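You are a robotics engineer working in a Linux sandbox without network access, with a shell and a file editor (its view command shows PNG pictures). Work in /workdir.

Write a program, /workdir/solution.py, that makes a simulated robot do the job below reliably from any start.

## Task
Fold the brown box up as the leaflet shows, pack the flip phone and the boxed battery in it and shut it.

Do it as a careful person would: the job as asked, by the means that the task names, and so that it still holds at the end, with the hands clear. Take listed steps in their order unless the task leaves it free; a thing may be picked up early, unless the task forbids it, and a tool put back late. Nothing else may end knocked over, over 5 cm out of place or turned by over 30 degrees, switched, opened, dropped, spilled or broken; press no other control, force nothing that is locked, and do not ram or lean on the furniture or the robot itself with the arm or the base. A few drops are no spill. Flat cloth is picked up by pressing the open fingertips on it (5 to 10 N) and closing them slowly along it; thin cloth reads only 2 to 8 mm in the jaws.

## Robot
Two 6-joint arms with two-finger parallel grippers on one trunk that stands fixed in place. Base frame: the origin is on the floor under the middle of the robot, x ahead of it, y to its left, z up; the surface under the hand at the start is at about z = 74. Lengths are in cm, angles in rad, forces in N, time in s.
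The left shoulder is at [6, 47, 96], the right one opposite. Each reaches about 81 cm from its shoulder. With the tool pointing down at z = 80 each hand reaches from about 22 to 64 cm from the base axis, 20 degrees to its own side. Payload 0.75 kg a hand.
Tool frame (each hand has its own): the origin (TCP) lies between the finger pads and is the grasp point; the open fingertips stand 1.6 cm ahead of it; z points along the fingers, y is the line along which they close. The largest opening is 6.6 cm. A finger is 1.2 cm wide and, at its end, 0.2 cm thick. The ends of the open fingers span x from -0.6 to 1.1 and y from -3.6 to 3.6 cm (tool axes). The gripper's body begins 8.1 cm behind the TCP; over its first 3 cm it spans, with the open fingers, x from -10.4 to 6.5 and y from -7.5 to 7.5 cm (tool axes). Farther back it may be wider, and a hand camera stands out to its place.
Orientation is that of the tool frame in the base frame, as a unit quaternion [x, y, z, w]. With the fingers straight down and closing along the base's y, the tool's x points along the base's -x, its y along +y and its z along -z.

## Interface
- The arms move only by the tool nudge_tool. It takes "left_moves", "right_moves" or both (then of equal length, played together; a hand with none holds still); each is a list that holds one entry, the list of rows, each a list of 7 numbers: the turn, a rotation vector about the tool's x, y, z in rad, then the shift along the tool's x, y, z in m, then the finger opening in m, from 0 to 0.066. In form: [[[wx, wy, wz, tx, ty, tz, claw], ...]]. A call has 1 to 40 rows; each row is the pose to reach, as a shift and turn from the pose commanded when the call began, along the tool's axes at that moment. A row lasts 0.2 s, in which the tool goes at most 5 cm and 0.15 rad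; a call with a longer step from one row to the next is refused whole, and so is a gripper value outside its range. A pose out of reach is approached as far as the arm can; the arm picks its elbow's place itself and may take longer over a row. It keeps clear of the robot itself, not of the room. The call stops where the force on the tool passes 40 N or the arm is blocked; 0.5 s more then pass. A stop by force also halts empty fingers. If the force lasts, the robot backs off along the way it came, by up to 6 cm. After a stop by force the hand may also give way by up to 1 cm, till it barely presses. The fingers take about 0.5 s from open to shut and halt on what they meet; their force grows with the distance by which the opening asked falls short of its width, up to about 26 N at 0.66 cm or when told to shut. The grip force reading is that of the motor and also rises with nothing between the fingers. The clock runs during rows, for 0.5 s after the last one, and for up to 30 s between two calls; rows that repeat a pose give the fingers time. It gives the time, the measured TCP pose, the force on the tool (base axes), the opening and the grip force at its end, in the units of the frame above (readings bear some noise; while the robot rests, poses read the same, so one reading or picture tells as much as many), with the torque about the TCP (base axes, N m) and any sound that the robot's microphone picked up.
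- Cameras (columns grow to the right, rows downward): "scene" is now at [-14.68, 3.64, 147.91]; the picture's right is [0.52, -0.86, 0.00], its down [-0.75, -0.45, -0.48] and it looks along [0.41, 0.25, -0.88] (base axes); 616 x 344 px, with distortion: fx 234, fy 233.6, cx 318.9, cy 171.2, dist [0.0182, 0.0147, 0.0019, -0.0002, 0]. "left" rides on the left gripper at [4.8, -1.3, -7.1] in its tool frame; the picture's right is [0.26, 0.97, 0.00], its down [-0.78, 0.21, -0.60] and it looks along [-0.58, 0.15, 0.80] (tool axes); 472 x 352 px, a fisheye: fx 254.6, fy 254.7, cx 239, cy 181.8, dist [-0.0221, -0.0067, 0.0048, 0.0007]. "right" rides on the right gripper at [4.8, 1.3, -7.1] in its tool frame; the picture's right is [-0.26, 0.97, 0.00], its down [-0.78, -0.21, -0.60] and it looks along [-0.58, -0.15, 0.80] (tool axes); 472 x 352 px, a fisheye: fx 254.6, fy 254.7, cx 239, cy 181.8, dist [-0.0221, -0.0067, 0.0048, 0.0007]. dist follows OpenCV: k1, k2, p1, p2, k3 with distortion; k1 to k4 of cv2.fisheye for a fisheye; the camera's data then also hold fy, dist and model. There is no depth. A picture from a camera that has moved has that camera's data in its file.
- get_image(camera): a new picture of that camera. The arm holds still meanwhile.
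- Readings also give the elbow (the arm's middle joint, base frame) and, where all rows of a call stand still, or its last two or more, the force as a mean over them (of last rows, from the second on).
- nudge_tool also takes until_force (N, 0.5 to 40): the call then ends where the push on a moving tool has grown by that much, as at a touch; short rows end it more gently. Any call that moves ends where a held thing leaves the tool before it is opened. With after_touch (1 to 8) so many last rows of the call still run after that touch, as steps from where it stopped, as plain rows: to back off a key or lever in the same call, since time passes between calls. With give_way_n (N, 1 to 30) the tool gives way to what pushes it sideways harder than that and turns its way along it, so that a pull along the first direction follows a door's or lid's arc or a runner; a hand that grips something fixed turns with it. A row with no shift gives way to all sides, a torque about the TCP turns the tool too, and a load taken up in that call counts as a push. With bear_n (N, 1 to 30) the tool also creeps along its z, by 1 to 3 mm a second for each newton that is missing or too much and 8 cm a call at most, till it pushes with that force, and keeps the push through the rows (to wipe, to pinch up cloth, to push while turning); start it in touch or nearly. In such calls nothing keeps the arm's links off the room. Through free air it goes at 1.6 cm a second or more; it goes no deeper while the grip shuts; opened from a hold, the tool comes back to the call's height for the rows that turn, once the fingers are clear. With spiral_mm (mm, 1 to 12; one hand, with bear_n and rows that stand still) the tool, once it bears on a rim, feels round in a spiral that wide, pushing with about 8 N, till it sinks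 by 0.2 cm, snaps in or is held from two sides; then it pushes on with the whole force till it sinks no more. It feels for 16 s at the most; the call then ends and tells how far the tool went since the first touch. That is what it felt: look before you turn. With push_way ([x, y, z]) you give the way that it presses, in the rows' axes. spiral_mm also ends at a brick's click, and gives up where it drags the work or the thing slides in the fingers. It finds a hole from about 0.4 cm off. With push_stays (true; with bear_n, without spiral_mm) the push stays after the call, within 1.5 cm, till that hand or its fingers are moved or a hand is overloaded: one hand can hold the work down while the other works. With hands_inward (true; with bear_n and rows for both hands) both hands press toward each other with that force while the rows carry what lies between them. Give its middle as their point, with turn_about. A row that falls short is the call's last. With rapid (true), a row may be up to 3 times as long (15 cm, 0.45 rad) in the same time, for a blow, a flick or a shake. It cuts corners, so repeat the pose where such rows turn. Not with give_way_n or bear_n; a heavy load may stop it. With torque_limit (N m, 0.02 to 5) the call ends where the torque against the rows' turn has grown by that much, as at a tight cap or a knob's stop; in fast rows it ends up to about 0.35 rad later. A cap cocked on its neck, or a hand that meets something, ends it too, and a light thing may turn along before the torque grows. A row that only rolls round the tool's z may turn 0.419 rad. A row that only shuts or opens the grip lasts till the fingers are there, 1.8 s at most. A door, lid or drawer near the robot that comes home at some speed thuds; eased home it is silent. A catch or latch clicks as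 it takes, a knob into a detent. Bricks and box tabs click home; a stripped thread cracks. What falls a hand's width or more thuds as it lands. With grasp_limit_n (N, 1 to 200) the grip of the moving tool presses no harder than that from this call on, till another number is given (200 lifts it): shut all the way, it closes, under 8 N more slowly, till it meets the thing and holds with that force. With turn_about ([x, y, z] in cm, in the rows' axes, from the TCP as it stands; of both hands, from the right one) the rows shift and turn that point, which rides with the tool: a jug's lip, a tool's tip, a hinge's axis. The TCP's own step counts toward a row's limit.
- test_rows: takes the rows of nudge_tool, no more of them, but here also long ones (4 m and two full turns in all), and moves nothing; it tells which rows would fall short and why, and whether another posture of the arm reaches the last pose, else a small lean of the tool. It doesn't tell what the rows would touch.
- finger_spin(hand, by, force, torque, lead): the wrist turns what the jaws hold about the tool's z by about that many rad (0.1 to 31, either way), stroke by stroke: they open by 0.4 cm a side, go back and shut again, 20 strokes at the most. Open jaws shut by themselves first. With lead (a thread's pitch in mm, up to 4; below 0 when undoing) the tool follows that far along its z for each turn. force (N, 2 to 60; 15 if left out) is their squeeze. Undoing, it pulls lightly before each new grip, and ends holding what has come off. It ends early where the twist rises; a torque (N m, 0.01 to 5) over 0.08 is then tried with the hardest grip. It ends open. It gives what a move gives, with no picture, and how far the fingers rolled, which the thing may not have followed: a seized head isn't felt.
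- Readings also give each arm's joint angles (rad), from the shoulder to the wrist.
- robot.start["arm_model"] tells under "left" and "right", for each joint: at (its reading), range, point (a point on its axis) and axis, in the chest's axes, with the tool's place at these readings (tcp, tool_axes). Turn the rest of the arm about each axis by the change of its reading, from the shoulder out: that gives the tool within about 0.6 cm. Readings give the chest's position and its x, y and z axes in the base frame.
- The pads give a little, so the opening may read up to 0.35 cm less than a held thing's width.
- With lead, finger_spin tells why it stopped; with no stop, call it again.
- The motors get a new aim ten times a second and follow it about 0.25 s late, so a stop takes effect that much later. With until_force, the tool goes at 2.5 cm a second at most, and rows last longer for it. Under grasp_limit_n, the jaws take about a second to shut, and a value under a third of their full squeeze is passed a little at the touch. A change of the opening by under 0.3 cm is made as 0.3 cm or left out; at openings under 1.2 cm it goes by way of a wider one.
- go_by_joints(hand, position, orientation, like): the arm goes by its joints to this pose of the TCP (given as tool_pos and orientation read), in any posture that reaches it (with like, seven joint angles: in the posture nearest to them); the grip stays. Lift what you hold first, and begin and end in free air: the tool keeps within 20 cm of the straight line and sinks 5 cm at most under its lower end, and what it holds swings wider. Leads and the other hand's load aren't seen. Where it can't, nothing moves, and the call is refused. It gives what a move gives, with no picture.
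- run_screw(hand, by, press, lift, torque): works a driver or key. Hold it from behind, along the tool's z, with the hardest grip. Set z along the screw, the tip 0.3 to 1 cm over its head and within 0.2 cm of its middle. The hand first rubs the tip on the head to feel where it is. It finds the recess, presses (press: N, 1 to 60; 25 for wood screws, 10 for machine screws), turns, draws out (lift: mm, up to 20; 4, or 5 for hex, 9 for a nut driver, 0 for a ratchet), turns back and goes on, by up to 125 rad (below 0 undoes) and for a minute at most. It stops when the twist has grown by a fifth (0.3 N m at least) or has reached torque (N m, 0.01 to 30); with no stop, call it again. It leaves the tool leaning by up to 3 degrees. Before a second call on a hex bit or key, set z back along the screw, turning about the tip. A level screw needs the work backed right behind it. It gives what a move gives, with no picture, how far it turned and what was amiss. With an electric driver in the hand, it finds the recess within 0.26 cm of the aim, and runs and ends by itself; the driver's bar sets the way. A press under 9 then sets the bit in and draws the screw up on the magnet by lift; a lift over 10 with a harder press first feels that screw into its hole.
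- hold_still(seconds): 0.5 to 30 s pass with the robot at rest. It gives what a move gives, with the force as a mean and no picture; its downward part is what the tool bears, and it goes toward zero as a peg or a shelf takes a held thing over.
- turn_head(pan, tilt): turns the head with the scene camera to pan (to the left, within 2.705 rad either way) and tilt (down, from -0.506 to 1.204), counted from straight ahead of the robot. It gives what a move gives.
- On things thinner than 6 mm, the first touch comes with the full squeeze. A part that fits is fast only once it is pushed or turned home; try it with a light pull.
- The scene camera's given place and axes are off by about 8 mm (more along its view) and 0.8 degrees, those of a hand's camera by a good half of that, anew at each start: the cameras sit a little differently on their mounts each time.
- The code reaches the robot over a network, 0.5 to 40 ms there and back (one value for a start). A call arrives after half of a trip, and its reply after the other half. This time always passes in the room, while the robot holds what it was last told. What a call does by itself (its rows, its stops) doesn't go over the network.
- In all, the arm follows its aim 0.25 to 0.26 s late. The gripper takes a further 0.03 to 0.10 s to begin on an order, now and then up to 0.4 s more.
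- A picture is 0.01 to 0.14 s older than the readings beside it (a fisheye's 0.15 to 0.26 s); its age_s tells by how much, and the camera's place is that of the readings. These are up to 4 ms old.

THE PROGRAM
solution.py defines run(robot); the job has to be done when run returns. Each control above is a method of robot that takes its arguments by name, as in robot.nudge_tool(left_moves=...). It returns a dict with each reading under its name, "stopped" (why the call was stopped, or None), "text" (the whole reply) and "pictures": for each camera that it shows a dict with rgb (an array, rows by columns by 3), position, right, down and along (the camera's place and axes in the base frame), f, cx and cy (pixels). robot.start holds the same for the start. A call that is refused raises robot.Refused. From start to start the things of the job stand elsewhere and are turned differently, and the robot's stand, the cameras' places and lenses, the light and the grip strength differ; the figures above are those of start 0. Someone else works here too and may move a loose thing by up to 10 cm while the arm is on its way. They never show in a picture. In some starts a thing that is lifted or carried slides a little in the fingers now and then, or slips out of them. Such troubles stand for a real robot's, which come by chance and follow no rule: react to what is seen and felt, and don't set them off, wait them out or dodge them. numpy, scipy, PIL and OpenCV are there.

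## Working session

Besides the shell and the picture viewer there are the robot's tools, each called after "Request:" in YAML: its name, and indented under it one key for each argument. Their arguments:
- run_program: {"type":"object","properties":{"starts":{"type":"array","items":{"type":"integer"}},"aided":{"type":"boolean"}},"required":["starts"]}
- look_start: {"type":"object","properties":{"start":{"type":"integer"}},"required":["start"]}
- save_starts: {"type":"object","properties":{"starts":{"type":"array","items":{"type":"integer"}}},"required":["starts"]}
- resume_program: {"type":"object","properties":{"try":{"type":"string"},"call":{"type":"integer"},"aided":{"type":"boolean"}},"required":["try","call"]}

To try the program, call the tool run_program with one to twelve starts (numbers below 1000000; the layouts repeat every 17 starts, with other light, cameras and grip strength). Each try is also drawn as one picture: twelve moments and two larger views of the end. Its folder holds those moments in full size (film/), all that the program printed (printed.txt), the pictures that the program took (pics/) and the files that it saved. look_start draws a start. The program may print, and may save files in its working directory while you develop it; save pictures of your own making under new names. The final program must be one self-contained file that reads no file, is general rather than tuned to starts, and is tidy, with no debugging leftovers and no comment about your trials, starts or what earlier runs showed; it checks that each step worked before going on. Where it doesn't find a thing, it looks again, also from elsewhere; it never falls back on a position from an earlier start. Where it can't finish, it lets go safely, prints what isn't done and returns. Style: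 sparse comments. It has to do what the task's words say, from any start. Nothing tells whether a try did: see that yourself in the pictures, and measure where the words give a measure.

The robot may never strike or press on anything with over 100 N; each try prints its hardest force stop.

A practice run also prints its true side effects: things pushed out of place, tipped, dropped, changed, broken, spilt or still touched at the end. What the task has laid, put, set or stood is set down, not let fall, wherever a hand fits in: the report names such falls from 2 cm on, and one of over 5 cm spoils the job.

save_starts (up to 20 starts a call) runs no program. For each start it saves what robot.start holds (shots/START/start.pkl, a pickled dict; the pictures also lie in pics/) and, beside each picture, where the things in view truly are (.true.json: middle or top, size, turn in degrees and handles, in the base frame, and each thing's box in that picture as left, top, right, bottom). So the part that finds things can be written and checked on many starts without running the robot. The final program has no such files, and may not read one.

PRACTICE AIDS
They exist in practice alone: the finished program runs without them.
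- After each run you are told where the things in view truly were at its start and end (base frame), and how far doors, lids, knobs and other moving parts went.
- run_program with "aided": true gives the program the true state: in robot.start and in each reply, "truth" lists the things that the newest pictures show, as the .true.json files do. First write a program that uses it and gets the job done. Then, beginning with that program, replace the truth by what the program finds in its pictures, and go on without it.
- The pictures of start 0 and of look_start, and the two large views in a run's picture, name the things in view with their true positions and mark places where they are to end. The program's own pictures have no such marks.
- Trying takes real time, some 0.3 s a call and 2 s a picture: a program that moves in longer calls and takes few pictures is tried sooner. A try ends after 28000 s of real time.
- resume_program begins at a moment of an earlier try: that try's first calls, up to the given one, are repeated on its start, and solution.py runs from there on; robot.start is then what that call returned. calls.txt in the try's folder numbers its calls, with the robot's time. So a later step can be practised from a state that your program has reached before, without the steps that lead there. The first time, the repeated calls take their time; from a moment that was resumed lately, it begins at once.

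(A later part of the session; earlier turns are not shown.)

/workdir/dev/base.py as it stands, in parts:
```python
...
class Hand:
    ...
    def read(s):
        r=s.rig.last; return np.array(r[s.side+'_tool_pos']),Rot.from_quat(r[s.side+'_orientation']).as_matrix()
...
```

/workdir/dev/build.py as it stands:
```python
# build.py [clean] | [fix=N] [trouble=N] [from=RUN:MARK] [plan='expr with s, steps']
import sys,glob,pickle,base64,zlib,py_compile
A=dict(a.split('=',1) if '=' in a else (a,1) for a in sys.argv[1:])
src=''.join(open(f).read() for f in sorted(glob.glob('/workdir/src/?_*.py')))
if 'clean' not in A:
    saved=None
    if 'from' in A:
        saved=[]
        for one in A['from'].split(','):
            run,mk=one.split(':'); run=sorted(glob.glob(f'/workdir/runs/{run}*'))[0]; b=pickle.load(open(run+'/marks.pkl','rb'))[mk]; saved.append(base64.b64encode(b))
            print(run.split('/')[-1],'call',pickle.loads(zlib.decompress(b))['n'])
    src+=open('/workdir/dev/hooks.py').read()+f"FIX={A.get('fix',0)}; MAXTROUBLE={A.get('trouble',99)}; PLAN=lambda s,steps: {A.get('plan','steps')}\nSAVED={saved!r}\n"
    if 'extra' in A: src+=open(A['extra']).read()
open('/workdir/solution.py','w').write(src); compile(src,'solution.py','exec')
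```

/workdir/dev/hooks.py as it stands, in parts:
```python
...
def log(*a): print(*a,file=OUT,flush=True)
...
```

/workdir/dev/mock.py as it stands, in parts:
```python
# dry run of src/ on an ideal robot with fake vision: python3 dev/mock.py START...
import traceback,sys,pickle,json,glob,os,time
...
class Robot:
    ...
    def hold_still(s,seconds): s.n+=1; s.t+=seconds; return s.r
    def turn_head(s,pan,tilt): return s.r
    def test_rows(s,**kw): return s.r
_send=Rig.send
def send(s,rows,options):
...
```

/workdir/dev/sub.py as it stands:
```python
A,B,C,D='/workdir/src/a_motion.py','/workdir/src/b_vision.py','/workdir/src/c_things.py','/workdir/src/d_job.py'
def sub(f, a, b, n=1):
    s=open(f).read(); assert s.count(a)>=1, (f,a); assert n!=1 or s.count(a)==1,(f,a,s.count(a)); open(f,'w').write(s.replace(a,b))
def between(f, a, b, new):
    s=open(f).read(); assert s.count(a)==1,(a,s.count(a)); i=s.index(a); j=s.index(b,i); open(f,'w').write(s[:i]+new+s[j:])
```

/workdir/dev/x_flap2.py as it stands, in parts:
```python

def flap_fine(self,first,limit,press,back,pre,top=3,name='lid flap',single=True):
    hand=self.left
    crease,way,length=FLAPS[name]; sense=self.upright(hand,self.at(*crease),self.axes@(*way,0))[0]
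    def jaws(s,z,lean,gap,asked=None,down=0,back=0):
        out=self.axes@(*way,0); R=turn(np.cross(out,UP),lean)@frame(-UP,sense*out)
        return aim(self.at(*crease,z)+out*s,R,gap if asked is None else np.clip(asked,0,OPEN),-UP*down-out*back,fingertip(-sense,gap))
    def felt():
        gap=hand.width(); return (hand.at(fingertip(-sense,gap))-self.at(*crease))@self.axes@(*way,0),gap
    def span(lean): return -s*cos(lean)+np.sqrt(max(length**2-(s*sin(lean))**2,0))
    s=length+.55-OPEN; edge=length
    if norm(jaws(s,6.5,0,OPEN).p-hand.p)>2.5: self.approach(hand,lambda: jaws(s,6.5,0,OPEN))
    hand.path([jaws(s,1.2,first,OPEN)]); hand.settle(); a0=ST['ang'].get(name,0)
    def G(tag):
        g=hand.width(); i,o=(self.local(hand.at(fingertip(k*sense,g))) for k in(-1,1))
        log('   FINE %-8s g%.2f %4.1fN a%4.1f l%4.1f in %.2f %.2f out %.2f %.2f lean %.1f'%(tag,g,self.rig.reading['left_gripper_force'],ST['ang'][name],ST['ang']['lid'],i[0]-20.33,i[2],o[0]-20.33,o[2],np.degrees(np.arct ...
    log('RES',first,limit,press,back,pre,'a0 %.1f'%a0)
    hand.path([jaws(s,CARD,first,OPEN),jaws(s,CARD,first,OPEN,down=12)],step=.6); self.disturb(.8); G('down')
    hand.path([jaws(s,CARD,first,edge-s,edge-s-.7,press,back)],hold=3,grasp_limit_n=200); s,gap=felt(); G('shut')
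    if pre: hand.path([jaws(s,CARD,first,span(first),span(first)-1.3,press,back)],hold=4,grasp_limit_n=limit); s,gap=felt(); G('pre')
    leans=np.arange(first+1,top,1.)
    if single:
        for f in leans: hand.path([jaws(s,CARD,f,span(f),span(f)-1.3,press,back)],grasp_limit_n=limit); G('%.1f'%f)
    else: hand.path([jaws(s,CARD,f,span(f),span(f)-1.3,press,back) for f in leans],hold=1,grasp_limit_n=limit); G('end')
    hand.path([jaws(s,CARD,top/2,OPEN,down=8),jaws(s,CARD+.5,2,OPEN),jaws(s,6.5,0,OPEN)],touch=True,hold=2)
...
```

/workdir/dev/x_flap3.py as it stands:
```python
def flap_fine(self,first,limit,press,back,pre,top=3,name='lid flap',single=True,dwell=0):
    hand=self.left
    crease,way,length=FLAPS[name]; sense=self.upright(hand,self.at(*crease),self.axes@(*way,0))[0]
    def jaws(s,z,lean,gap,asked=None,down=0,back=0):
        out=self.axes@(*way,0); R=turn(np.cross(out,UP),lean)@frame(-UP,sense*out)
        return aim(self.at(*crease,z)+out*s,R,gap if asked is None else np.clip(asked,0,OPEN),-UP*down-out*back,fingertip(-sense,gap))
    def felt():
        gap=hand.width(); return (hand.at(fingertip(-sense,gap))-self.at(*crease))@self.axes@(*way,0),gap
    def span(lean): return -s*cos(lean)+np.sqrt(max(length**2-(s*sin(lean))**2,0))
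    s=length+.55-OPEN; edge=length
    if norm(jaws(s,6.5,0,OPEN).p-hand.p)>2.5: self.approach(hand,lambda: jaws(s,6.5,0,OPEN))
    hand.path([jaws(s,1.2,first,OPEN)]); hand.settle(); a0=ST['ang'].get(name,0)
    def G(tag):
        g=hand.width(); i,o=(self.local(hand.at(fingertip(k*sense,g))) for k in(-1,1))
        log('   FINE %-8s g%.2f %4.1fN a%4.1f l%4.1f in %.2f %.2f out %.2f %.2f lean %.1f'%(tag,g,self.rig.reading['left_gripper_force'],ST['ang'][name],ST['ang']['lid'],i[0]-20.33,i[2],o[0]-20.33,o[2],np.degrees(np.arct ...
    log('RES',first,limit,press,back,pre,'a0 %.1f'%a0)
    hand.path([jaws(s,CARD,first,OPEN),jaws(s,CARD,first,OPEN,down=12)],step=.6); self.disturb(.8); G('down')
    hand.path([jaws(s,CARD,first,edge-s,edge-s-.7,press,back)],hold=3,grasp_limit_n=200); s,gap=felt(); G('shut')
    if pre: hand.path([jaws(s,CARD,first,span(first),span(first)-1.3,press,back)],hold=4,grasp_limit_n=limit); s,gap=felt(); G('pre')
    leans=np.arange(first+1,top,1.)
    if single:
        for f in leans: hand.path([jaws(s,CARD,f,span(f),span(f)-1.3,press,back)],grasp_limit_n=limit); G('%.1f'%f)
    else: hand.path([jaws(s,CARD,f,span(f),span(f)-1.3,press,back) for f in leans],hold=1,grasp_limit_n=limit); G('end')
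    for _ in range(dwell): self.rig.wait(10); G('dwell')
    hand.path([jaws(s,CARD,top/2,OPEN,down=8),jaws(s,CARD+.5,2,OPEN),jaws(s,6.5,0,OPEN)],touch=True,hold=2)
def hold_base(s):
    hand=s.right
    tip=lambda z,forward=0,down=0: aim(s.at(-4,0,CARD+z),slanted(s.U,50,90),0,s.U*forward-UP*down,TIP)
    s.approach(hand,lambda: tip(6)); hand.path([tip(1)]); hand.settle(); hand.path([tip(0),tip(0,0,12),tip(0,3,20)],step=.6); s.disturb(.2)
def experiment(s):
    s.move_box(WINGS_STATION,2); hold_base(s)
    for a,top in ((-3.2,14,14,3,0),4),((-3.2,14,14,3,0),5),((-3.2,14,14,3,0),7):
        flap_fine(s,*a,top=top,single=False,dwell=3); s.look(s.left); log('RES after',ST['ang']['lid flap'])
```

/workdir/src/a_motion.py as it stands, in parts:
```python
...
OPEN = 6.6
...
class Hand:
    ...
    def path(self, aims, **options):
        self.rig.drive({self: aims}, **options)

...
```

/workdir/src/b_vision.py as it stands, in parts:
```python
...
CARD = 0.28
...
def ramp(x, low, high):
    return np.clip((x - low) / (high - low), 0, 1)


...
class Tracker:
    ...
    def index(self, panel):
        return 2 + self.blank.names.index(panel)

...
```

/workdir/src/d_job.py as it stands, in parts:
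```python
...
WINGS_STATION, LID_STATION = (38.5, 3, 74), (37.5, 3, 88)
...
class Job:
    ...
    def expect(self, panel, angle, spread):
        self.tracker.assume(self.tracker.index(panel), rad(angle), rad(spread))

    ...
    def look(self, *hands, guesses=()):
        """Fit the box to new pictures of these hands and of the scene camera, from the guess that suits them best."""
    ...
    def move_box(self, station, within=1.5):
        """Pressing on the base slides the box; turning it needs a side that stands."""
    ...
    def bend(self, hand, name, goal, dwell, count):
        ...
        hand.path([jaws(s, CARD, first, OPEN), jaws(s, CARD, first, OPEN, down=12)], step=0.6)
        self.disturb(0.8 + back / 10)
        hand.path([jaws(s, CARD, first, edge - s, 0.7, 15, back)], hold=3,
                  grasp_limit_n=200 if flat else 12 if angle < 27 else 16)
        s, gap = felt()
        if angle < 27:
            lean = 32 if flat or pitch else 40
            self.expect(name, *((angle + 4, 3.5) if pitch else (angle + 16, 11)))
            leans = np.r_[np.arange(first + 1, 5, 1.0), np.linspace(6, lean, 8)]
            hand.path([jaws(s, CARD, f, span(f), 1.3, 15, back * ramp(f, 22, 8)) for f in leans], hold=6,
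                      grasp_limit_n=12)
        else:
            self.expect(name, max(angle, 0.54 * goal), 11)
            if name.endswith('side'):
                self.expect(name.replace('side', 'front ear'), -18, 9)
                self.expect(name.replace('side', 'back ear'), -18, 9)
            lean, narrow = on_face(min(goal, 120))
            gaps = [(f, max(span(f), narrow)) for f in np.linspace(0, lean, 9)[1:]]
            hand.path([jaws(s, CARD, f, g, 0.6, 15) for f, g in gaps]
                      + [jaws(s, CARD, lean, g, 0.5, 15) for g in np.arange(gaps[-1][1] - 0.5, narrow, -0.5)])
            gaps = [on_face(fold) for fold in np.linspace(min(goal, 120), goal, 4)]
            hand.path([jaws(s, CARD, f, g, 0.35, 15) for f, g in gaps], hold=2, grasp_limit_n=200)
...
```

```bash
cd /workdir && python3 - <<'EOF'
s=open('/workdir/dev/x_flap2.py').read()
s=s[:s.index('def experiment')]
i=s.index("    leans=np.arange(first+1,top,1.)"); j=s.index("    hand.path([jaws(s,CARD,top/2,OPEN,down=8)")
s=s[:i]+'''    hand.path([jaws(s,CARD,f,span(f),span(f)-1.3,press,back) for f in np.arange(first+1,1.5)],hold=1,grasp_limit_n=limit); s,gap=felt(); G('one')
    lim2,press2,back2=two
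    hand.path([jaws(s,CARD,.8,span(.8),span(.8)-1.3,press2,back2)],hold=1,grasp_limit_n=limit); G('press')
    hand.path([jaws(s,CARD,1.5,span(1.5),span(1.5)-1.3,press2,back2)],hold=2,grasp_limit_n=lim2); s,gap=felt(); G('two')
    for f in np.arange(3,top,1.5):
        hand.path([jaws(s,CARD,f,span(f),span(f)-1.3,press2,back2)],grasp_limit_n=lim2); s,gap=felt(); G('%.1f'%f)
        if ST['ang'][name]<1: break
'''+s[j:]
s=s.replace("single=True):","two=None):")
s+='''def experiment(s):
    s.move_box(WINGS_STATION,2); hold_base(s)
    for two in (18,17,4),(22,18,7),(26,20,7),(18,20,3):
        flap_fine(s,-3.2,12,14,3,0,top=16,two=two); s.look(s.left); log('RES after',ST['ang']['lid flap'])
        if ST['ang']['lid flap']>2: break
'''
open('/workdir/dev/x_flap3.py','w').write(s)
EOF
python3 dev/build.py fix=3 trouble=2 from=046_start6:move_box.6 plan="[('x',lambda: experiment(s))]" extra=dev/x_flap3.py
```

```text
046_start6 call 141
```

Request:
resume_program:
  try: "046_start6"
  call: 141
  aided: true

```text
start 6: the program ran to its end; ended at 293 s after 80 calls; force stops 0; side effects: none; picture: runs/050_start6/film.png
truly, at the start (base frame, cm): brown box middle [37.3, 15.5, 74.1], turned -87.0 degrees; flip phone middle [42.1, 42.7, 74.9], turned -9.0 degrees; brown box inside top [37.5, 15.5, 74.3], turned -87.0 degrees; boxed battery middle [35.1, -5.7, 74.8], turned -18.0 degrees; brown box left side middle [36.7, 26.8, 74.1], turned to 0.0 degrees (shut 90.0, open 0.0); brown box right front ear middle [29.9, 3.8, 74.1], turned to -0.0 degrees (shut 90.0, open 0.0); brown box left front ear middle [28.7, 26.3, 74.1], turned to -0.0 degrees (shut 90.0, open 0.0); brown box left back ear middle [44.5, 27.2, 74.1], turned to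 0.0 degrees (shut 90.0, open 0.0); brown box right side middle [37.9, 4.2, 74.1], turned to 0.0 degrees (shut 90.0, open 0.0); brown box wall top middle [27.0, 14.9, 74.1], turned to -0.0 degrees (shut 90.0, open 0.0); brown box front wall middle [29.5, 15.1, 74.1], turned to -0.0 degrees (shut 90.0, open 0.0); brown box inner wall middle [24.6, 14.8, 74.1], turned to -0.0 degrees (shut 90.0, open 0.0); brown box right back ear middle [45.7, 4.6, 74.1], turned to 0.0 degrees (shut 90.0, open 0.0); brown box left lid wing middle [52.1, 26.5, 74.1], turned to 0.0 degrees (shut 90.0, open 0.0); brown box back wall middle [45.1, 15.9, 74.1], turned to -0.0 degrees (shut 90.0, open 0.0); brown box right lid wing middle [53.2, 6.1, 74.1], turned to 0.0 degrees (shut 90.0, open 0.0)
truly, at the end (base frame, cm): brown box middle [38.4, 2.7, 74.2], turned -17.0 degrees; flip phone middle [42.1, 42.7, 74.9], turned -9.0 degrees; brown box inside top [38.5, 2.8, 74.3], turned -17.0 degrees; boxed battery middle [50.7, -13.5, 74.8], turned -1.0 degrees; red charging lead middle [34.0, -30.9, 74.2]; brown box inner wall middle [34.8, -9.6, 74.2], turned to -0.0 degrees (shut 90.0, open 0.0); brown box wall top middle [35.5, -7.2, 74.2], turned to -0.0 degrees (shut 90.0, open 0.0); red small plug middle [47.1, -27.7, 74.4], turned -90.0 degrees; brown box front wall middle [36.2, -4.8, 74.2], turned to 0.8 degrees (shut 90.0, open 0.0); red large plug middle [47.2, -34.1, 74.4], turned -90.0 degrees; brown box left front ear middle [26.8, -2.2, 76.3], turned to -12.3 degrees (shut 90.0, open 0.0); yellow charging lead middle [34.0, -43.7, 74.2]; brown box right front ear middle [47.0, -8.3, 74.2], turned to 0.9 degrees (shut 90.0, open 0.0); brown box lid flap middle [44.8, 23.7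, 74.3], turned to 3.8 degrees (shut 90.0, open 0.0); brown box left lid wing middle [33.0, 20.3, 74.2], turned to 0.2 degrees (shut 90.0, open 0.0); yellow small plug middle [47.1, -40.5, 74.4], turned -90.0 degrees
truly, parts that move: brown box left side turns from 90 (shut) to 0 (open) degrees: 0 at the start, 0 to 89.6 on the way, 88.2 at the end; brown box right front ear turns from 90 (shut) to 0 (open) degrees: -0 at the start, -0 to 1 on the way, 0.9 at the end; brown box left front ear turns from 90 (shut) to 0 (open) degrees: -0 at the start, -12.4 to -0 on the way, -12.3 at the end; brown box left back ear turns from 90 (shut) to 0 (open) degrees: 0 at the start, -12.7 to 0 on the way, -12.7 at the end; brown box right side turns from 90 (shut) to 0 (open) degrees: 0 at the start, 0 to 0.6 on the way, 0.5 at the end; brown box wall top turns from 90 (shut) to 0 (open) degrees: -0 at the start, -0 to -0 on the way, -0 at the end; brown box front wall turns from 90 (shut) to 0 (open) degrees: -0 at the start, -0 to 0.8 on the way, 0.8 at the end; brown box inner wall turns from 90 (shut) to 0 (open) degrees: -0 at the start, -0 to -0 on the way, -0 at the end
```

```bash
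cd /workdir && grep "FINE\|RES\|TROUBLE\|END" runs/050_start6/out.txt | cut -c1-90
```

```text
RES -3.2 12 14 3 0 a0 0.0
   FINE down     g6.52  0.0N a 0.0 l-0.0 in -2.57 0.14 out 3.95 -0.13 lean -2.4
   FINE shut     g5.50  6.3N a-0.0 l-0.0 in -2.06 0.10 out 3.44 -0.16 lean -2.7
   FINE one      g5.40 10.7N a 5.2 l-0.0 in -2.05 0.12 out 3.35 0.15 lean 0.3
   FINE press    g5.40  9.7N a 5.2 l-0.0 in -1.99 0.13 out 3.41 0.18 lean 0.6
   FINE two      g5.38 15.7N a 5.7 l-0.0 in -2.06 0.11 out 3.32 0.18 lean 0.8
   FINE 3.0      g5.38 15.2N a 7.7 l-0.0 in -2.04 0.13 out 3.33 0.33 lean 2.1
   FINE 4.5      g5.35 16.0N a 9.7 l-0.0 in -2.02 0.11 out 3.32 0.45 lean 3.7
   FINE 6.0      g5.34 15.8N a11.1 l-0.0 in -2.01 0.11 out 3.31 0.54 lean 4.6
   FINE 7.5      g5.33 15.9N a12.6 l-0.0 in -2.03 0.11 out 3.27 0.63 lean 5.6
   FINE 9.0      g4.06  0.1N a 0.1 l-0.0 in -2.02 0.12 out 2.01 0.61 lean 6.9
RES after 0.2
RES -3.2 12 14 3 0 a0 0.2
   FINE down     g6.60  0.5N a 0.2 l-0.0 in -2.33 0.13 out 4.27 -0.10 lean -2.0
   FINE shut     g5.54  4.6N a 0.1 l-0.0 in -2.12 0.11 out 3.42 -0.12 lean -2.4
   FINE one      g5.52 10.2N a 5.7 l-0.0 in -2.18 0.09 out 3.34 0.18 lean 0.9
   FINE press    g5.52 10.1N a 3.9 l-0.0 in -2.14 0.10 out 3.37 0.12 lean 0.2
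   FINE two      g5.50 19.0N a 3.9 l-0.0 in -2.22 0.09 out 3.28 0.09 lean 0.1
   FINE 3.0      g5.46 18.3N a 5.8 l-0.0 in -2.21 0.10 out 3.25 0.21 lean 1.1
   FINE 4.5      g5.45 17.7N a 7.8 l-0.0 in -2.21 0.09 out 3.24 0.32 lean 2.4
   FINE 6.0      g5.44 17.7N a 9.7 l-0.0 in -2.21 0.08 out 3.22 0.43 lean 3.7
   FINE 7.5      g5.42 19.8N a12.2 l-0.0 in -2.21 0.09 out 3.19 0.58 lean 5.2
   FINE 9.0      g5.41 18.1N a14.0 l-0.0 in -2.19 0.10 out 3.18 0.71 lean 6.4
   FINE 10.5     g4.21  0.1N a 0.2 l-0.0 in -3.96 0.12 out 0.21 0.59 lean 6.4
RES after 0.2
RES -3.2 12 14 3 0 a0 0.2
   FINE down     g6.55  0.0N a 0.2 l-0.0 in -2.58 0.20 out 3.97 -0.08 lean -2.5
   FINE shut     g5.57  7.2N a 0.1 l-0.0 in -2.11 0.15 out 3.45 -0.10 lean -2.6
   FINE one      g5.54 10.3N a 5.3 l-0.0 in -2.17 0.13 out 3.37 0.18 lean 0.6
   FINE press    g5.54  9.7N a 3.4 l-0.0 in -2.17 0.15 out 3.37 0.12 lean -0.3
   FINE two      g5.36 20.0N a 4.0 l-0.0 in -2.06 0.14 out 3.30 0.12 lean -0.1
   FINE 3.0      g5.36 20.1N a 5.8 l-0.0 in -2.07 0.14 out 3.29 0.22 lean 0.9
   FINE 4.5      g5.34 19.6N a 8.3 l-0.0 in -2.06 0.11 out 3.28 0.35 lean 2.5
   FINE 6.0      g5.27 23.9N a10.3 l-0.0 in -2.01 0.15 out 3.25 0.48 lean 3.6
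   FINE 7.5      g5.21 22.5N a11.7 l-0.0 in -1.95 0.13 out 3.24 0.57 lean 4.8
   FINE 9.0      g5.15 20.2N a13.2 l-0.0 in -1.91 0.15 out 3.22 0.66 lean 5.7
   FINE 10.5     g5.14 19.7N a15.2 l-0.0 in -1.93 0.14 out 3.17 0.78 lean 7.1
   FINE 12.0     g5.12 19.8N a16.8 l-0.0 in -1.92 0.15 out 3.14 0.89 lean 8.2
   FINE 13.5     g4.63 19.5N a18.1 l-0.1 in -1.41 0.14 out 3.14 0.94 lean 9.8
   FINE 15.0     g4.62 19.4N a18.6 l-0.1 in -1.41 0.13 out 3.13 0.97 lean 10.3
RES after 3.8
END t=293 {'ls': 88, 'rfe': 1, 'lfe': -12, 'lbe': -13, 'rs': 0, 'wt': 0, 'fw': 1, 'iw': 0,
```

```bash
cd /workdir && python3 - <<'EOF'
exec(open('dev/sub.py').read())
between(D,"""            leans = np.r_[np.arange(first + 1, 5, 1.0), np.linspace(6, lean, 8)]""","""        else:
            self.expect(name, max(angle, 0.54 * goal), 11)""",
"""            firm = flat and not pitch and (count > 0 or name == 'lid flap')
            # a hard squeeze makes the inner finger slide unless the rising flap already weighs on the hand
            for leans, limit, down in ((np.arange(first + 1, 2), 12, 15),
                                       (np.arange(2, 15, 1.5), 12 + 12 * firm, 15 + 4 * firm),
                                       (np.r_[np.linspace(17, lean, 6), [lean] * 4], 12 + 2 * firm, 15)):
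                hand.path([jaws(s, CARD, f, span(f), 1.3, down, back * ramp(f, 22, 8)) for f in leans], hold=1,
                          grasp_limit_n=limit)
""")
sub('dev/mock.py',"    def turn_head(s,pan,tilt): return s.r\n","    def turn_head(s,pan,tilt): return s.r\n    def go_by_joints(s,**kw): return s.r\n")
EOF
timeout 500 python3 dev/mock.py 0 6 2>&1 | cut -c1-170 | tail -50
```

```text
  call 184 ['right'] {'table': 1.8} fold_front:577/raise_front_wall:488
  call 219 ['left'] {'leaflet': 1.0} fold_lid_flaps:374/fold:364/bend:319
  call 220 ['left'] {'leaflet': 0.7} fold_lid_flaps:374/fold:364/bend:321
  call 221 ['left'] {'leaflet': 0.9} fold_lid_flaps:374/fold:364/bend:323
  call 222 ['left'] {'leaflet': 1.0} fold_lid_flaps:374/fold:364/bend:334
  call 223 ['left'] {'leaflet': 1.9} fold_lid_flaps:374/fold:364/bend:334
  call 224 ['left'] {'q5': 3.2} fold_lid_flaps:374/fold:364/bend:334
  call 225 ['left'] {'leaflet': 1.8, 'q5': 3.2} fold_lid_flaps:374/fold:364/bend:350
  call 227 ['left'] {'leaflet': 1.3} fold_lid_flaps:374/fold:364/bend:321
  call 228 ['left'] {'leaflet': 1.6} fold_lid_flaps:374/fold:364/bend:323
  call 229 ['left'] {'leaflet': 1.6} fold_lid_flaps:374/fold:364/bend:334
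  call 231 ['left'] {'q5': 2.7} fold_lid_flaps:374/fold:364/bend:334
  call 232 ['left'] {'q5': 2.7} fold_lid_flaps:374/fold:364/bend:350
  call 234 ['left'] {'leaflet': 1.9} fold_lid_flaps:374/fold:364/bend:321
  call 236 ['left'] {'q5': 2.7} fold_lid_flaps:374/fold:364/bend:343
  call 237 ['left'] {'q5': 2.6} fold_lid_flaps:374/fold:364/bend:346
  call 239 ['left'] {'q5': 2.9} fold_lid_flaps:374/fold:364/bend:350
  call 329 ['left'] {'reach': 1.7} shut:869/lift_lid:801
  call 337 ['left'] {'card': 1.1} shut:872/swing_lid:831
  call 339 ['left'] {'card': 1.5} shut:872/swing_lid:834
  end calls 356 t 779 pics 168 cpu 13
start 6 [37.3 15.5  3. ] (array([42.1, 42.7]), -9.0) (array([35.1, -5.7]), 72.0)
  call 0 ['right'] {'reach': 0.5} survey:173/park:168
  call 77 ['left'] {'q5': 3.5} fold_sides:371/fold:364/bend:334
  call 82 ['left'] {'q5': 3.4} fold_sides:371/fold:364/bend:343
  call 89 ['left'] {'q5': 3.4} fold_sides:371/fold:364/bend:343
  call 90 ['left'] {'q5': 3.5} fold_sides:371/fold:364/bend:346
  call 92 ['left'] {'q5': 3.5} fold_sides:371/fold:364/bend:350
  call 134 ['left'] {'hands': 1.4} fold_ears:450/fold_ear:418
  call 184 ['right'] {'table': 1.8} fold_front:577/raise_front_wall:488
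  call 219 ['left'] {'leaflet': 1.0} fold_lid_flaps:374/fold:364/bend:319
  call 220 ['left'] {'leaflet': 0.7} fold_lid_flaps:374/fold:364/bend:321
  call 221 ['left'] {'leaflet': 0.9} fold_lid_flaps:374/fold:364/bend:323
  call 222 ['left'] {'leaflet': 1.0} fold_lid_flaps:374/fold:364/bend:334
  call 223 ['left'] {'leaflet': 1.9} fold_lid_flaps:374/fold:364/bend:334
  call 224 ['left'] {'q5': 3.2} fold_lid_flaps:374/fold:364/bend:334
  call 225 ['left'] {'leaflet': 1.8, 'q5': 3.2} fold_lid_flaps:374/fold:364/bend:350
  call 227 ['left'] {'leaflet': 1.3} fold_lid_flaps:374/fold:364/bend:321
  call 228 ['left'] {'leaflet': 1.6} fold_lid_flaps:374/fold:364/bend:323
  call 229 ['left'] {'leaflet': 1.6} fold_lid_flaps:374/fold:364/bend:334
  call 231 ['left'] {'q5': 2.7} fold_lid_flaps:374/fold:364/bend:334
  call 232 ['left'] {'q5': 2.7} fold_lid_flaps:374/fold:364/bend:350
  call 234 ['left'] {'leaflet': 1.9} fold_lid_flaps:374/fold:364/bend:321
  call 236 ['left'] {'q5': 2.7} fold_lid_flaps:374/fold:364/bend:343
  call 237 ['left'] {'q5': 2.6} fold_lid_flaps:374/fold:364/bend:346
  call 239 ['left'] {'q5': 2.9} fold_lid_flaps:374/fold:364/bend:350
  call 329 ['left'] {'reach': 1.7} shut:869/lift_lid:801
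  call 337 ['left'] {'card': 1.1} shut:872/swing_lid:831
  call 339 ['left'] {'card': 1.5} shut:872/swing_lid:834
  end calls 356 t 779 pics 168 cpu 13
```

```bash
cd /workdir && python3 dev/build.py fix=0 trouble=6 && cp -r src dev/src_051
```

```text
(no output)
```

Request:
run_program:
  starts: [18,19,20,21,22,25]
  aided: true

```text
start 18: the program ran to its end; ended at 1101 s after 729 calls; force stops 0; side effects: none; picture: runs/051_start18/film.png
truly, at the start (base frame, cm): brown box middle [37.1, 15.3, 74.1], turned -103.0 degrees; flip phone middle [48.8, 40.7, 74.9], turned 165.0 degrees; brown box inside top [37.3, 15.3, 74.3], turned -103.0 degrees; boxed battery middle [45.7, -14.3, 74.8], turned -53.0 degrees; brown box right side middle [34.6, 4.3, 74.1], turned to 0.0 degrees (shut 90.0, open 0.0); brown box right back ear middle [42.2, 2.6, 74.1], turned to 0.0 degrees (shut 90.0, open 0.0); brown box right front ear middle [26.8, 6.1, 74.1], turned to -0.0 degrees (shut 90.0, open 0.0); brown box left side middle [39.7, 26.4, 74.1], turned to 0.0 degrees (shut 90.0, open 0.0); brown box left back ear middle [47.2, 24.6, 74.1], turned to 0.0 degrees (shut 90.0, open 0.0); brown box right lid wing middle [49.8, 1.9, 74.1], turned to 0.0 degrees (shut 90.0, open 0.0); brown box left front ear middle [31.8, 28.1, 74.1], turned to -0.0 degrees (shut 90.0, open 0.0); brown box left lid wing middle [54.4, 21.9, 74.1], turned to 0.0 degrees (shut 90.0, open 0.0); brown box back wall middle [44.8, 13.6, 74.1], turned to -0.0 degrees (shut 90.0, open 0.0); brown box front wall middle [29.5, 17.1, 74.1], turned to -0.0 degrees (shut 90.0, open 0.0); brown box wall top middle [27.1, 17.6, 74.1], turned to -0.0 degrees (shut 90.0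, open 0.0); brown box lid middle [51.9, 11.9, 74.1], turned to -0.0 degrees (shut 90.0, open 0.0)
truly, at the end (base frame, cm): brown box inside top [38.2, 2.1, 74.3], turned -1.0 degrees; red charging lead middle [34.0, -30.9, 74.2]; red small plug middle [47.1, -27.7, 74.4], turned -90.0 degrees; brown box wall top middle [38.1, -3.4, 78.4], turned to 92.5 degrees (shut 90.0, open 0.0); brown box left front ear middle [31.7, -3.3, 76.3], turned to 89.5 degrees (shut 90.0, open 0.0); brown box front wall middle [38.1, -3.8, 76.3], turned to 89.3 degrees (shut 90.0, open 0.0); red large plug middle [47.2, -34.1, 74.4], turned -90.0 degrees; brown box inner wall middle [38.2, -3.0, 76.3], turned to 86.6 degrees (shut 90.0, open 0.0); brown box lid flap middle [38.2, -2.6, 76.4], turned to 84.9 degrees (shut 90.0, open 0.0); yellow charging lead middle [34.0, -43.7, 74.2]; yellow small plug middle [47.1, -40.5, 74.4], turned -90.0 degrees; brown box lid middle [38.2, 2.6, 78.3], turned to 94.6 degrees (shut 90.0, open 0.0); brown box left side middle [29.1, 2.0, 76.3], turned to 90.0 degrees (shut 90.0, open 0.0); brown box left lid wing middle [29.7, 2.5, 76.7], turned to 97.6 degrees (shut 90.0, open 0.0); brown box right side middle [47.4, 1.8, 76.3], turned to 89.8 degrees (shut 90.0, open 0.0); yellow large plug middle [47.2, -46.9, 74.4], turned -90.0 degrees
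truly, parts that move: brown box right side turns from 90 (shut) to 0 (open) degrees: 0 at the start, 0 to 148.3 on the way, 89.8 at the end; brown box right back ear turns from 90 (shut) to 0 (open) degrees: 0 at the start, -28 to 157.6 on the way, 89.3 at the end; brown box right front ear turns from 90 (shut) to 0 (open) degrees: -0 at the start, -27.8 to 155.8 on the way, 89.5 at the end; brown box left side turns from 90 (shut) to 0 (open) degrees: 0 at the start, 0 to 152 on the way, 90 at the end; brown box left back ear turns from 90 (shut) to 0 (open) degrees: 0 at the start, -50.3 to 155.3 on the way, 89.4 at the end; brown box right lid wing turns from 90 (shut) to 0 (open) degrees: 0 at the start, 0 to 164.4 on the way, 97.3 at the end; brown box left front ear turns from 90 (shut) to 0 (open) degrees: -0 at the start, -50.3 to 156.5 on the way, 89.5 at the end; brown box left lid wing turns from 90 (shut) to 0 (open) degrees: 0 at the start, 0 to 165.9 on the way, 97.6 at the end

start 19: the program ran to its end; ended at 1157 s after 792 calls; force stops 0; side effects: none; picture: runs/051_start19/film.png
truly, at the start (base frame, cm): brown box middle [34.9, 9.5, 74.1], turned -78.0 degrees; flip phone middle [29.2, 36.7, 74.9], turned -63.0 degrees; brown box inside top [35.1, 9.5, 74.3], turned -78.0 degrees; boxed battery middle [47.9, -9.3, 74.8], turned 177.0 degrees; brown box left side middle [32.5, 20.5, 74.1], turned to 0.0 degrees (shut 90.0, open 0.0); brown box left back ear middle [40.1, 22.1, 74.1], turned to 0.0 degrees (shut 90.0, open 0.0); brown box right side middle [37.3, -1.6, 74.1], turned to 0.0 degrees (shut 90.0, open 0.0); brown box right front ear middle [29.5, -3.3, 74.1], turned to -0.0 degrees (shut 90.0,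 open 0.0); brown box left front ear middle [24.6, 18.8, 74.1], turned to -0.0 degrees (shut 90.0, open 0.0); brown box left lid wing middle [47.7, 22.7, 74.1], turned to 0.0 degrees (shut 90.0, open 0.0); brown box right back ear middle [44.9, 0.1, 74.1], turned to 0.0 degrees (shut 90.0, open 0.0); brown box front wall middle [27.2, 7.8, 74.1], turned to -0.0 degrees (shut 90.0, open 0.0); brown box wall top middle [24.8, 7.3, 74.1], turned to -0.0 degrees (shut 90.0, open 0.0); brown box inner wall middle [22.4, 6.7, 74.1], turned to -0.0 degrees (shut 90.0, open 0.0); brown box back wall middle [42.5, 11.1, 74.1], turned to -0.0 degrees (shut 90.0, open 0.0); brown box right lid wing middle [52.1, 2.7, 74.1], turned to 0.0 degrees (shut 90.0, open 0.0)
truly, at the end (base frame, cm): brown box inside top [37.7, 2.4, 74.3], turned -1.0 degrees; red charging lead middle [29.0, -30.9, 74.2]; red small plug middle [42.1, -27.7, 74.4], turned -90.0 degrees; red large plug middle [42.1, -34.1, 74.4], turned -90.0 degrees; brown box wall top middle [37.7, -3.1, 78.4], turned to 94.0 degrees (shut 90.0, open 0.0); brown box left front ear middle [31.2, -3.0, 76.3], turned to 89.5 degrees (shut 90.0, open 0.0); brown box front wall middle [37.7, -3.4, 76.3], turned to 89.3 degrees (shut 90.0, open 0.0); brown box inner wall middle [37.7, -2.7, 76.3], turned to 85.1 degrees (shut 90.0, open 0.0); brown box lid flap middle [37.7, -2.3, 76.2], turned to 83.9 degrees (shut 90.0, open 0.0); yellow small plug middle [42.1, -40.5, 74.4], turned -90.0 degrees; yellow charging lead middle [29.0, -43.7, 74.2]; brown box left side middle [28.6, 2.3, 76.3], turned to 90.1 degrees (shut 90.0, open 0.0); brown box lid middle [37.7, 2.9, 78.2], turned to 95.6 degrees (shut 90.0, open 0.0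); brown box left lid wing middle [29.2, 2.9, 76.6], turned to 96.4 degrees (shut 90.0, open 0.0); yellow large plug middle [42.1, -46.9, 74.4], turned -90.0 degrees; brown box right side middle [46.9, 2.1, 76.3], turned to 89.9 degrees (shut 90.0, open 0.0)
truly, parts that move: brown box left side turns from 90 (shut) to 0 (open) degrees: 0 at the start, 0 to 152.6 on the way, 90.1 at the end; brown box left back ear turns from 90 (shut) to 0 (open) degrees: 0 at the start, -45 to 155.1 on the way, 89.4 at the end; brown box right side turns from 90 (shut) to 0 (open) degrees: 0 at the start, 0 to 146.8 on the way, 89.9 at the end; brown box right front ear turns from 90 (shut) to 0 (open) degrees: -0 at the start, -24.4 to 157.9 on the way, 89.5 at the end; brown box left front ear turns from 90 (shut) to 0 (open) degrees: -0 at the start, -44.5 to 157.9 on the way, 89.5 at the end; brown box left lid wing turns from 90 (shut) to 0 (open) degrees: 0 at the start, 0 to 164.8 on the way, 96.4 at the end; brown box right back ear turns from 90 (shut) to 0 (open) degrees: 0 at the start, -24.8 to 155.9 on the way, 89.3 at the end; brown box front wall turns from 90 (shut) to 0 (open) degrees: -0 at the start, -0.2 to 90.8 on the way, 89.3 at the end

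start 20: the program ran to its end; ended at 1112 s after 751 calls; force stops 0; side effects: none; picture: runs/051_start20/film.png
truly, at the start (base frame, cm): brown box middle [36.3, 21.3, 74.1], turned -108.0 degrees; flip phone middle [39.7, 38.2, 74.9], turned -33.0 degrees; brown box inside top [36.5, 21.3, 74.3], turned -108.0 degrees; boxed battery middle [38.4, -2.6, 74.8], turned 7.0 degrees; brown box right side middle [32.9, 10.5, 74.1], turned to 0.0 degrees (shut 90.0, open 0.0); brown box right front ear middle [25.3, 13.0, 74.1], turned to -0.0 degrees (shut 90.0, open 0.0); brown box right back ear middle [40.3, 8.2, 74.1], turned to 0.0 degrees (shut 90.0, open 0.0); brown box front wall middle [28.9, 23.7, 74.1], turned to -0.0 degrees (shut 90.0, open 0.0); brown box wall top middle [26.5, 24.4, 74.1], turned to -0.0 degrees (shut 90.0, open 0.0); brown box right lid wing middle [47.9, 6.9, 74.1], turned to 0.0 degrees (shut 90.0, open 0.0); brown box inner wall middle [24.2, 25.2, 74.1], turned to -0.0 degrees (shut 90.0, open 0.0); brown box back wall middle [43.8, 18.9, 74.1], turned to -0.0 degrees (shut 90.0, open 0.0); brown box left front ear middle [32.1, 34.5, 74.1], turned to -0.0 degrees (shut 90.0, open 0.0); brown box lid middle [50.8, 16.7, 74.1], turned to -0.0 degrees (shut 90.0, open 0.0); brown box left side middle [39.8, 32.1, 74.1], turned to 0.0 degrees (shut 90.0, open 0.0); brown box lid flap middle [57.3, 14.6, 74.1], turned to 0.0 degrees (shut 90.0, open 0.0)
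truly, at the end (base frame, cm): brown box middle [37.6, 3.1, 74.1], turned 0.0 degrees; brown box inside top [37.6, 3.3, 74.3], turned 0.0 degrees; red charging lead middle [29.0, -30.9, 74.2]; red small plug middle [42.1, -27.7, 74.4], turned -90.0 degrees; red large plug middle [42.1, -34.1, 74.4], turned -90.0 degrees; brown box wall top middle [37.6, -2.3, 78.4], turned to 93.7 degrees (shut 90.0, open 0.0); brown box left front ear middle [31.1, -2.2, 76.3], turned to 89.5 degrees (shut 90.0, open 0.0); brown box front wall middle [37.6, -2.6, 76.3], turned to 89.3 degrees (shut 90.0, open 0.0); brown box inner wall middle [37.6, -1.9, 76.3], turned to 85.4 degrees (shut 90.0, open 0.0); brown box lid flap middle [37.6, -1.4, 76.2], turned to 84.0 degrees (shut 90.0, open 0.0); yellow small plug middle [42.1, -40.5, 74.4], turned -90.0 degrees; yellow charging lead middle [29.0, -43.7, 74.2]; brown box left side middle [28.5, 3.2, 76.3], turned to 90.0 degrees (shut 90.0, open 0.0); brown box lid middle [37.6, 3.8, 78.2], turned to 95.5 degrees (shut 90.0, open 0.0); brown box left lid wing middle [29.1, 3.7, 76.6], turned to 96.5 degrees (shut 90.0, open 0.0); yellow large plug middle [42.1, -46.9, 74.4], turned -90.0 degrees
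truly, parts that move: brown box right side turns from 90 (shut) to 0 (open) degrees: 0 at the start, 0 to 148.3 on the way, 89.8 at the end; brown box right front ear turns from 90 (shut) to 0 (open) degrees: -0 at the start, -27.8 to 155.2 on the way, 89.5 at the end; brown box right back ear turns from 90 (shut) to 0 (open) degrees: 0 at the start, -28.2 to 155.5 on the way, 89.3 at the end; brown box front wall turns from 90 (shut) to 0 (open) degrees: -0 at the start, -0.3 to 90.7 on the way, 89.3 at the end; brown box wall top turns from 90 (shut) to 0 (open) degrees: -0 at the start, -0 to 98.5 on the way, 93.7 at the end; brown box right lid wing turns from 90 (shut) to 0 (open) degrees: 0 at the start, 0 to 165.1 on the way, 97.3 at the end; brown box inner wall turns from 90 (shut) to 0 (open) degrees: -0 at the start, -1.4 to 108.5 on the way, 85.4 at the end; brown box back wall turns from 90 (shut) to 0 (open) degrees: -0 at the start, -0.4 to 90.6 on the way, 87.3 at the end

start 21: the program ran to its end; ended at 1169 s after 774 calls; force stops 0; side effects: none; picture: runs/051_start21/film.png
truly, at the start (base frame, cm): brown box middle [37.0, 12.4, 74.1], turned -102.0 degrees; flip phone middle [55.0, 41.3, 74.9], turned -97.0 degrees; brown box inside top [37.2, 12.4, 74.3], turned -102.0 degrees; boxed battery middle [54.9, -14.8, 74.8], turned 162.0 degrees; brown box right front ear middle [26.9, 3.0, 74.1], turned to -0.0 degrees (shut 90.0, open 0.0); brown box left side middle [39.3, 23.5, 74.1], turned to 0.0 degrees (shut 90.0, open 0.0); brown box right side middle [34.7, 1.3, 74.1], turned to 0.0 degrees (shut 90.0, open 0.0); brown box left front ear middle [31.4, 25.1, 74.1], turned to -0.0 degrees (shut 90.0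, open 0.0); brown box left back ear middle [46.9, 21.9, 74.1], turned to 0.0 degrees (shut 90.0, open 0.0); brown box right back ear middle [42.3, -0.2, 74.1], turned to 0.0 degrees (shut 90.0, open 0.0); brown box front wall middle [29.3, 14.0, 74.1], turned to -0.0 degrees (shut 90.0, open 0.0); brown box wall top middle [26.9, 14.5, 74.1], turned to -0.0 degrees (shut 90.0, open 0.0); brown box inner wall middle [24.5, 15.0, 74.1], turned to -0.0 degrees (shut 90.0, open 0.0); brown box left lid wing middle [54.1, 19.4, 74.1], turned to 0.0 degrees (shut 90.0, open 0.0); brown box back wall middle [44.7, 10.8, 74.1], turned to -0.0 degrees (shut 90.0, open 0.0); brown box right lid wing middle [50.0, -0.7, 74.1], turned to 0.0 degrees (shut 90.0, open 0.0)
truly, at the end (base frame, cm): brown box inside top [37.5, 2.5, 74.3], turned 1.0 degrees; red charging lead middle [34.0, -30.9, 74.2]; brown box wall top middle [37.5, -3.0, 78.4], turned to 93.9 degrees (shut 90.0, open 0.0); red small plug middle [47.1, -27.7, 74.4], turned -90.0 degrees; brown box left front ear middle [31.1, -3.1, 76.3], turned to 89.5 degrees (shut 90.0, open 0.0); brown box front wall middle [37.5, -3.4, 76.3], turned to 89.3 degrees (shut 90.0, open 0.0); brown box inner wall middle [37.5, -2.7, 76.3], turned to 85.2 degrees (shut 90.0, open 0.0); brown box lid flap middle [37.5, -2.2, 76.7], turned to 86.5 degrees (shut 90.0, open 0.0); red large plug middle [47.1, -34.1, 74.4], turned -90.0 degrees; yellow charging lead middle [34.0, -43.7, 74.2]; brown box lid middle [37.5, 3.0, 78.4], turned to 93.0 degrees (shut 90.0, open 0.0); brown box left side middle [28.3, 2.2, 76.3], turned to 89.9 degrees (shut 90.0, open 0.0); brown box left lid wing middle [28.9, 2.7, 76.9], turned to 96.8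 degrees (shut 90.0, open 0.0); yellow small plug middle [47.1, -40.5, 74.4], turned -90.0 degrees; brown box right side middle [46.6, 2.4, 76.3], turned to 89.8 degrees (shut 90.0, open 0.0); brown box left back ear middle [30.7, 7.6, 76.3], turned to 89.4 degrees (shut 90.0, open 0.0)
truly, parts that move: brown box right front ear turns from 90 (shut) to 0 (open) degrees: -0 at the start, -42.2 to 155.8 on the way, 89.5 at the end; brown box left side turns from 90 (shut) to 0 (open) degrees: 0 at the start, 0 to 154.3 on the way, 89.9 at the end; brown box right side turns from 90 (shut) to 0 (open) degrees: 0 at the start, 0 to 152.2 on the way, 89.8 at the end; brown box left front ear turns from 90 (shut) to 0 (open) degrees: -0 at the start, -58.5 to 153.6 on the way, 89.5 at the end; brown box left back ear turns from 90 (shut) to 0 (open) degrees: 0 at the start, -58.4 to 155.1 on the way, 89.4 at the end; brown box right back ear turns from 90 (shut) to 0 (open) degrees: 0 at the start, -42.7 to 158.3 on the way, 89.3 at the end; brown box front wall turns from 90 (shut) to 0 (open) degrees: -0 at the start, -0.2 to 90.6 on the way, 89.3 at the end; brown box wall top turns from 90 (shut) to 0 (open) degrees: -0 at the start, -0 to 98.5 on the way, 93.9 at the end

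start 22: the program ran to its end; ended at 1138 s after 755 calls; force stops 0; side effects: return box flap is still touched; picture: runs/051_start22/film.png
truly, at the start (base frame, cm): brown box middle [38.0, 20.0, 74.1], turned -100.0 degrees; flip phone middle [53.2, 40.4, 74.9], turned 172.0 degrees; brown box inside top [38.1, 19.9, 74.3], turned -100.0 degrees; boxed battery middle [46.7, -6.5, 74.8], turned -51.0 degrees; brown box left side middle [39.9, 31.1, 74.1], turned to 0.0 degrees (shut 90.0, open 0.0); yellow large plug middle [47.2, -46.9, 74.4], turned -90.0 degrees; brown box left front ear middle [32.0, 32.4, 74.1], turned to -0.0 degrees (shut 90.0, open 0.0); yellow charging lead middle [34.0, -43.7, 74.2]; brown box left back ear middle [47.5, 29.8, 74.1], turned to 0.0 degrees (shut 90.0, open 0.0); yellow small plug middle [47.1, -40.5, 74.4], turned -90.0 degrees; brown box left lid wing middle [54.9, 27.5, 74.1], turned to 0.0 degrees (shut 90.0, open 0.0); brown box front wall middle [30.3, 21.3, 74.1], turned to -0.0 degrees (shut 90.0, open 0.0); brown box wall top middle [27.8, 21.7, 74.1], turned to -0.0 degrees (shut 90.0, open 0.0); brown box inner wall middle [25.4, 22.1, 74.1], turned to -0.0 degrees (shut 90.0, open 0.0); red large plug middle [47.2, -34.1, 74.4], turned -90.0 degrees; brown box back wall middle [45.7, 18.6, 74.1], turned to -0.0 degrees (shut 90.0, open 0.0)
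truly, at the end (base frame, cm): brown box middle [39.6, -24.8, 76.2], turned 72.0 degrees; flip phone middle [35.4, -25.7, 76.3], turned -103.0 degrees; brown box inside top [39.4, -24.7, 76.3], turned 72.0 degrees; boxed battery middle [39.3, -18.8, 76.3], turned 66.0 degrees; brown box wall top middle [43.1, -25.8, 82.1], turned to 75.4 degrees (shut 90.0, open 0.0); brown box inner wall middle [43.3, -25.9, 80.1], turned to 103.3 degrees (shut 90.0, open 0.0); brown box left back ear middle [31.6, -29.3, 76.6], turned to 80.4 degrees (shut 90.0, open 0.0); brown box right back ear middle [36.1, -16.5, 76.3], turned to 84.3 degrees (shut 90.0, open 0.0); brown box front wall middle [44.0, -26.2, 80.1], turned to 89.5 degrees (shut 90.0, open 0.0); brown box back wall middle [32.4, -22.5, 74.4], turned to 19.1 degrees (shut 90.0, open 0.0); brown box left side middle [36.0, -33.2, 78.5], turned to 89.6 degrees (shut 90.0, open 0.0); brown box right side middle [41.8, -15.8, 78.0], turned to 89.3 degrees (shut 90.0, open 0.0); brown box lid middle [25.5, -20.1, 74.4], turned to 0.0 degrees (shut 90.0, open 0.0); brown box left lid wing middle [22.6, -28.2, 76.1], turned to 94.5 degrees (shut 90.0, open 0.0); brown box right lid wing middle [28.0, -12.0, 75.7], turned to 97.3 degrees (shut 90.0, open 0.0); red charging lead middle [33.8, -31.0, 74.2]
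truly, parts that move: brown box left side turns from 90 (shut) to 0 (open) degrees: 0 at the start, 0 to 148.5 on the way, 89.6 at the end; brown box left front ear turns from 90 (shut) to 0 (open) degrees: -0 at the start, -36.2 to 153.2 on the way, 89.6 at the end; brown box left back ear turns from 90 (shut) to 0 (open) degrees: 0 at the start, -36.1 to 155.6 on the way, 80.4 at the end; brown box left lid wing turns from 90 (shut) to 0 (open) degrees: 0 at the start, 0 to 160.4 on the way, 94.5 at the end; brown box front wall turns from 90 (shut) to 0 (open) degrees: -0 at the start, -0.2 to 90.7 on the way, 89.5 at the end; brown box wall top turns from 90 (shut) to 0 (open) degrees: -0 at the start, -0.1 to 98.5 on the way, 75.4 at the end; brown box inner wall turns from 90 (shut) to 0 (open) degrees: -0 at the start, -1.3 to 108.6 on the way, 103.3 at the end; brown box back wall turns from 90 (shut) to 0 (open) degrees: -0 at the start, -0.5 to 90.6 on the way, 19.1 at the end
Not done: shutting the lid (the box is not where it should be).

start 25: the program ran to its end; ended at 1281 s after 890 calls; force stops 1, the hardest at 43 N; side effects: none; picture: runs/051_start25/film.png
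truly, at the start (base frame, cm): brown box middle [34.4, 15.3, 74.1], turned -57.0 degrees; flip phone middle [45.1, 47.9, 74.9], turned -76.0 degrees; brown box inside top [34.5, 15.4, 74.3], turned -57.0 degrees; boxed battery middle [45.2, -8.8, 74.8], turned -80.0 degrees; brown box right front ear middle [33.7, 1.4, 74.1], turned to -0.0 degrees (shut 90.0, open 0.0); brown box inner wall middle [23.6, 8.4, 74.1], turned to -0.0 degrees (shut 90.0, open 0.0); brown box wall top middle [25.7, 9.7, 74.1], turned to -0.0 degrees (shut 90.0, open 0.0); brown box front wall middle [27.8, 11.0, 74.1], turned to -0.0 degrees (shut 90.0, open 0.0); brown box left lid wing middle [41.7, 32.2, 74.1], turned to 0.0 degrees (shut 90.0, open 0.0); brown box left back ear middle [34.8, 29.0, 74.1], turned to 0.0 degrees (shut 90.0, open 0.0); brown box right side middle [40.5, 5.8, 74.1], turned to 0.0 degrees (shut 90.0, open 0.0); brown box left side middle [28.2, 24.8, 74.1], turned to 0.0 degrees (shut 90.0, open 0.0); brown box right back ear middle [47.0, 10.0, 74.1], turned to 0.0 degrees (shut 90.0, open 0.0); brown box lid middle [47.1, 23.5, 74.1], turned to -0.0 degrees (shut 90.0, open 0.0); brown box left front ear middle [21.5, 20.4, 74.1], turned to -0.0 degrees (shut 90.0, open 0.0); brown box back wall middle [40.9, 19.5, 74.1], turned to -0.0 degrees (shut 90.0, open 0.0)
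truly, at the end (base frame, cm): brown box middle [38.2, 1.8, 74.1], turned -3.0 degrees; flip phone middle [35.5, 0.6, 75.2], turned 8.0 degrees; brown box inside top [38.2, 1.9, 74.3], turned -3.0 degrees; boxed battery middle [43.1, 0.5, 75.1], turned -7.0 degrees; red charging lead middle [29.0, -30.9, 74.2]; red small plug middle [42.1, -27.7, 74.4], turned -90.0 degrees; brown box wall top middle [37.9, -3.6, 78.4], turned to 94.0 degrees (shut 90.0, open 0.0); red large plug middle [42.1, -34.1, 74.4], turned -90.0 degrees; brown box front wall middle [37.9, -3.9, 76.3], turned to 89.3 degrees (shut 90.0, open 0.0); brown box inner wall middle [37.9, -3.2, 76.3], turned to 85.0 degrees (shut 90.0, open 0.0); yellow small plug middle [42.1, -40.5, 74.4], turned -90.0 degrees; brown box left side middle [29.1, 2.2, 76.3], turned to 91.8 degrees (shut 90.0, open 0.0); yellow charging lead middle [29.0, -43.7, 74.2]; brown box lid flap middle [38.4, 6.6, 87.9], turned to 69.8 degrees (shut 90.0, open 0.0); brown box left lid wing middle [30.0, 8.0, 82.6], turned to 98.2 degrees (shut 90.0, open 0.0); brown box right side middle [47.2, 1.4, 76.3], turned to 91.8 degrees (shut 90.0, open 0.0)
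truly, parts that move: brown box right front ear turns from 90 (shut) to 0 (open) degrees: -0 at the start, -12 to 156.3 on the way, 89.5 at the end; brown box inner wall turns from 90 (shut) to 0 (open) degrees: -0 at the start, -0 to 105.1 on the way, 85 at the end; brown box wall top turns from 90 (shut) to 0 (open) degrees: -0 at the start, -0 to 98.4 on the way, 94 at the end; brown box front wall turns from 90 (shut) to 0 (open) degrees: -0 at the start, -0.3 to 90.9 on the way, 89.3 at the end; brown box left lid wing turns from 90 (shut) to 0 (open) degrees: 0 at the start, 0 to 166.7 on the way, 98.2 at the end; brown box left back ear turns from 90 (shut) to 0 (open) degrees: 0 at the start, -48.3 to 155.7 on the way, 90.9 at the end; brown box right side turns from 90 (shut) to 0 (open) degrees: 0 at the start, 0 to 142 on the way, 91.8 at the end; brown box left side turns from 90 (shut) to 0 (open) degrees: 0 at the start, 0 to 153.6 on the way, 91.8 at the end
Not done: shutting the lid (the box is not where it should be).
```

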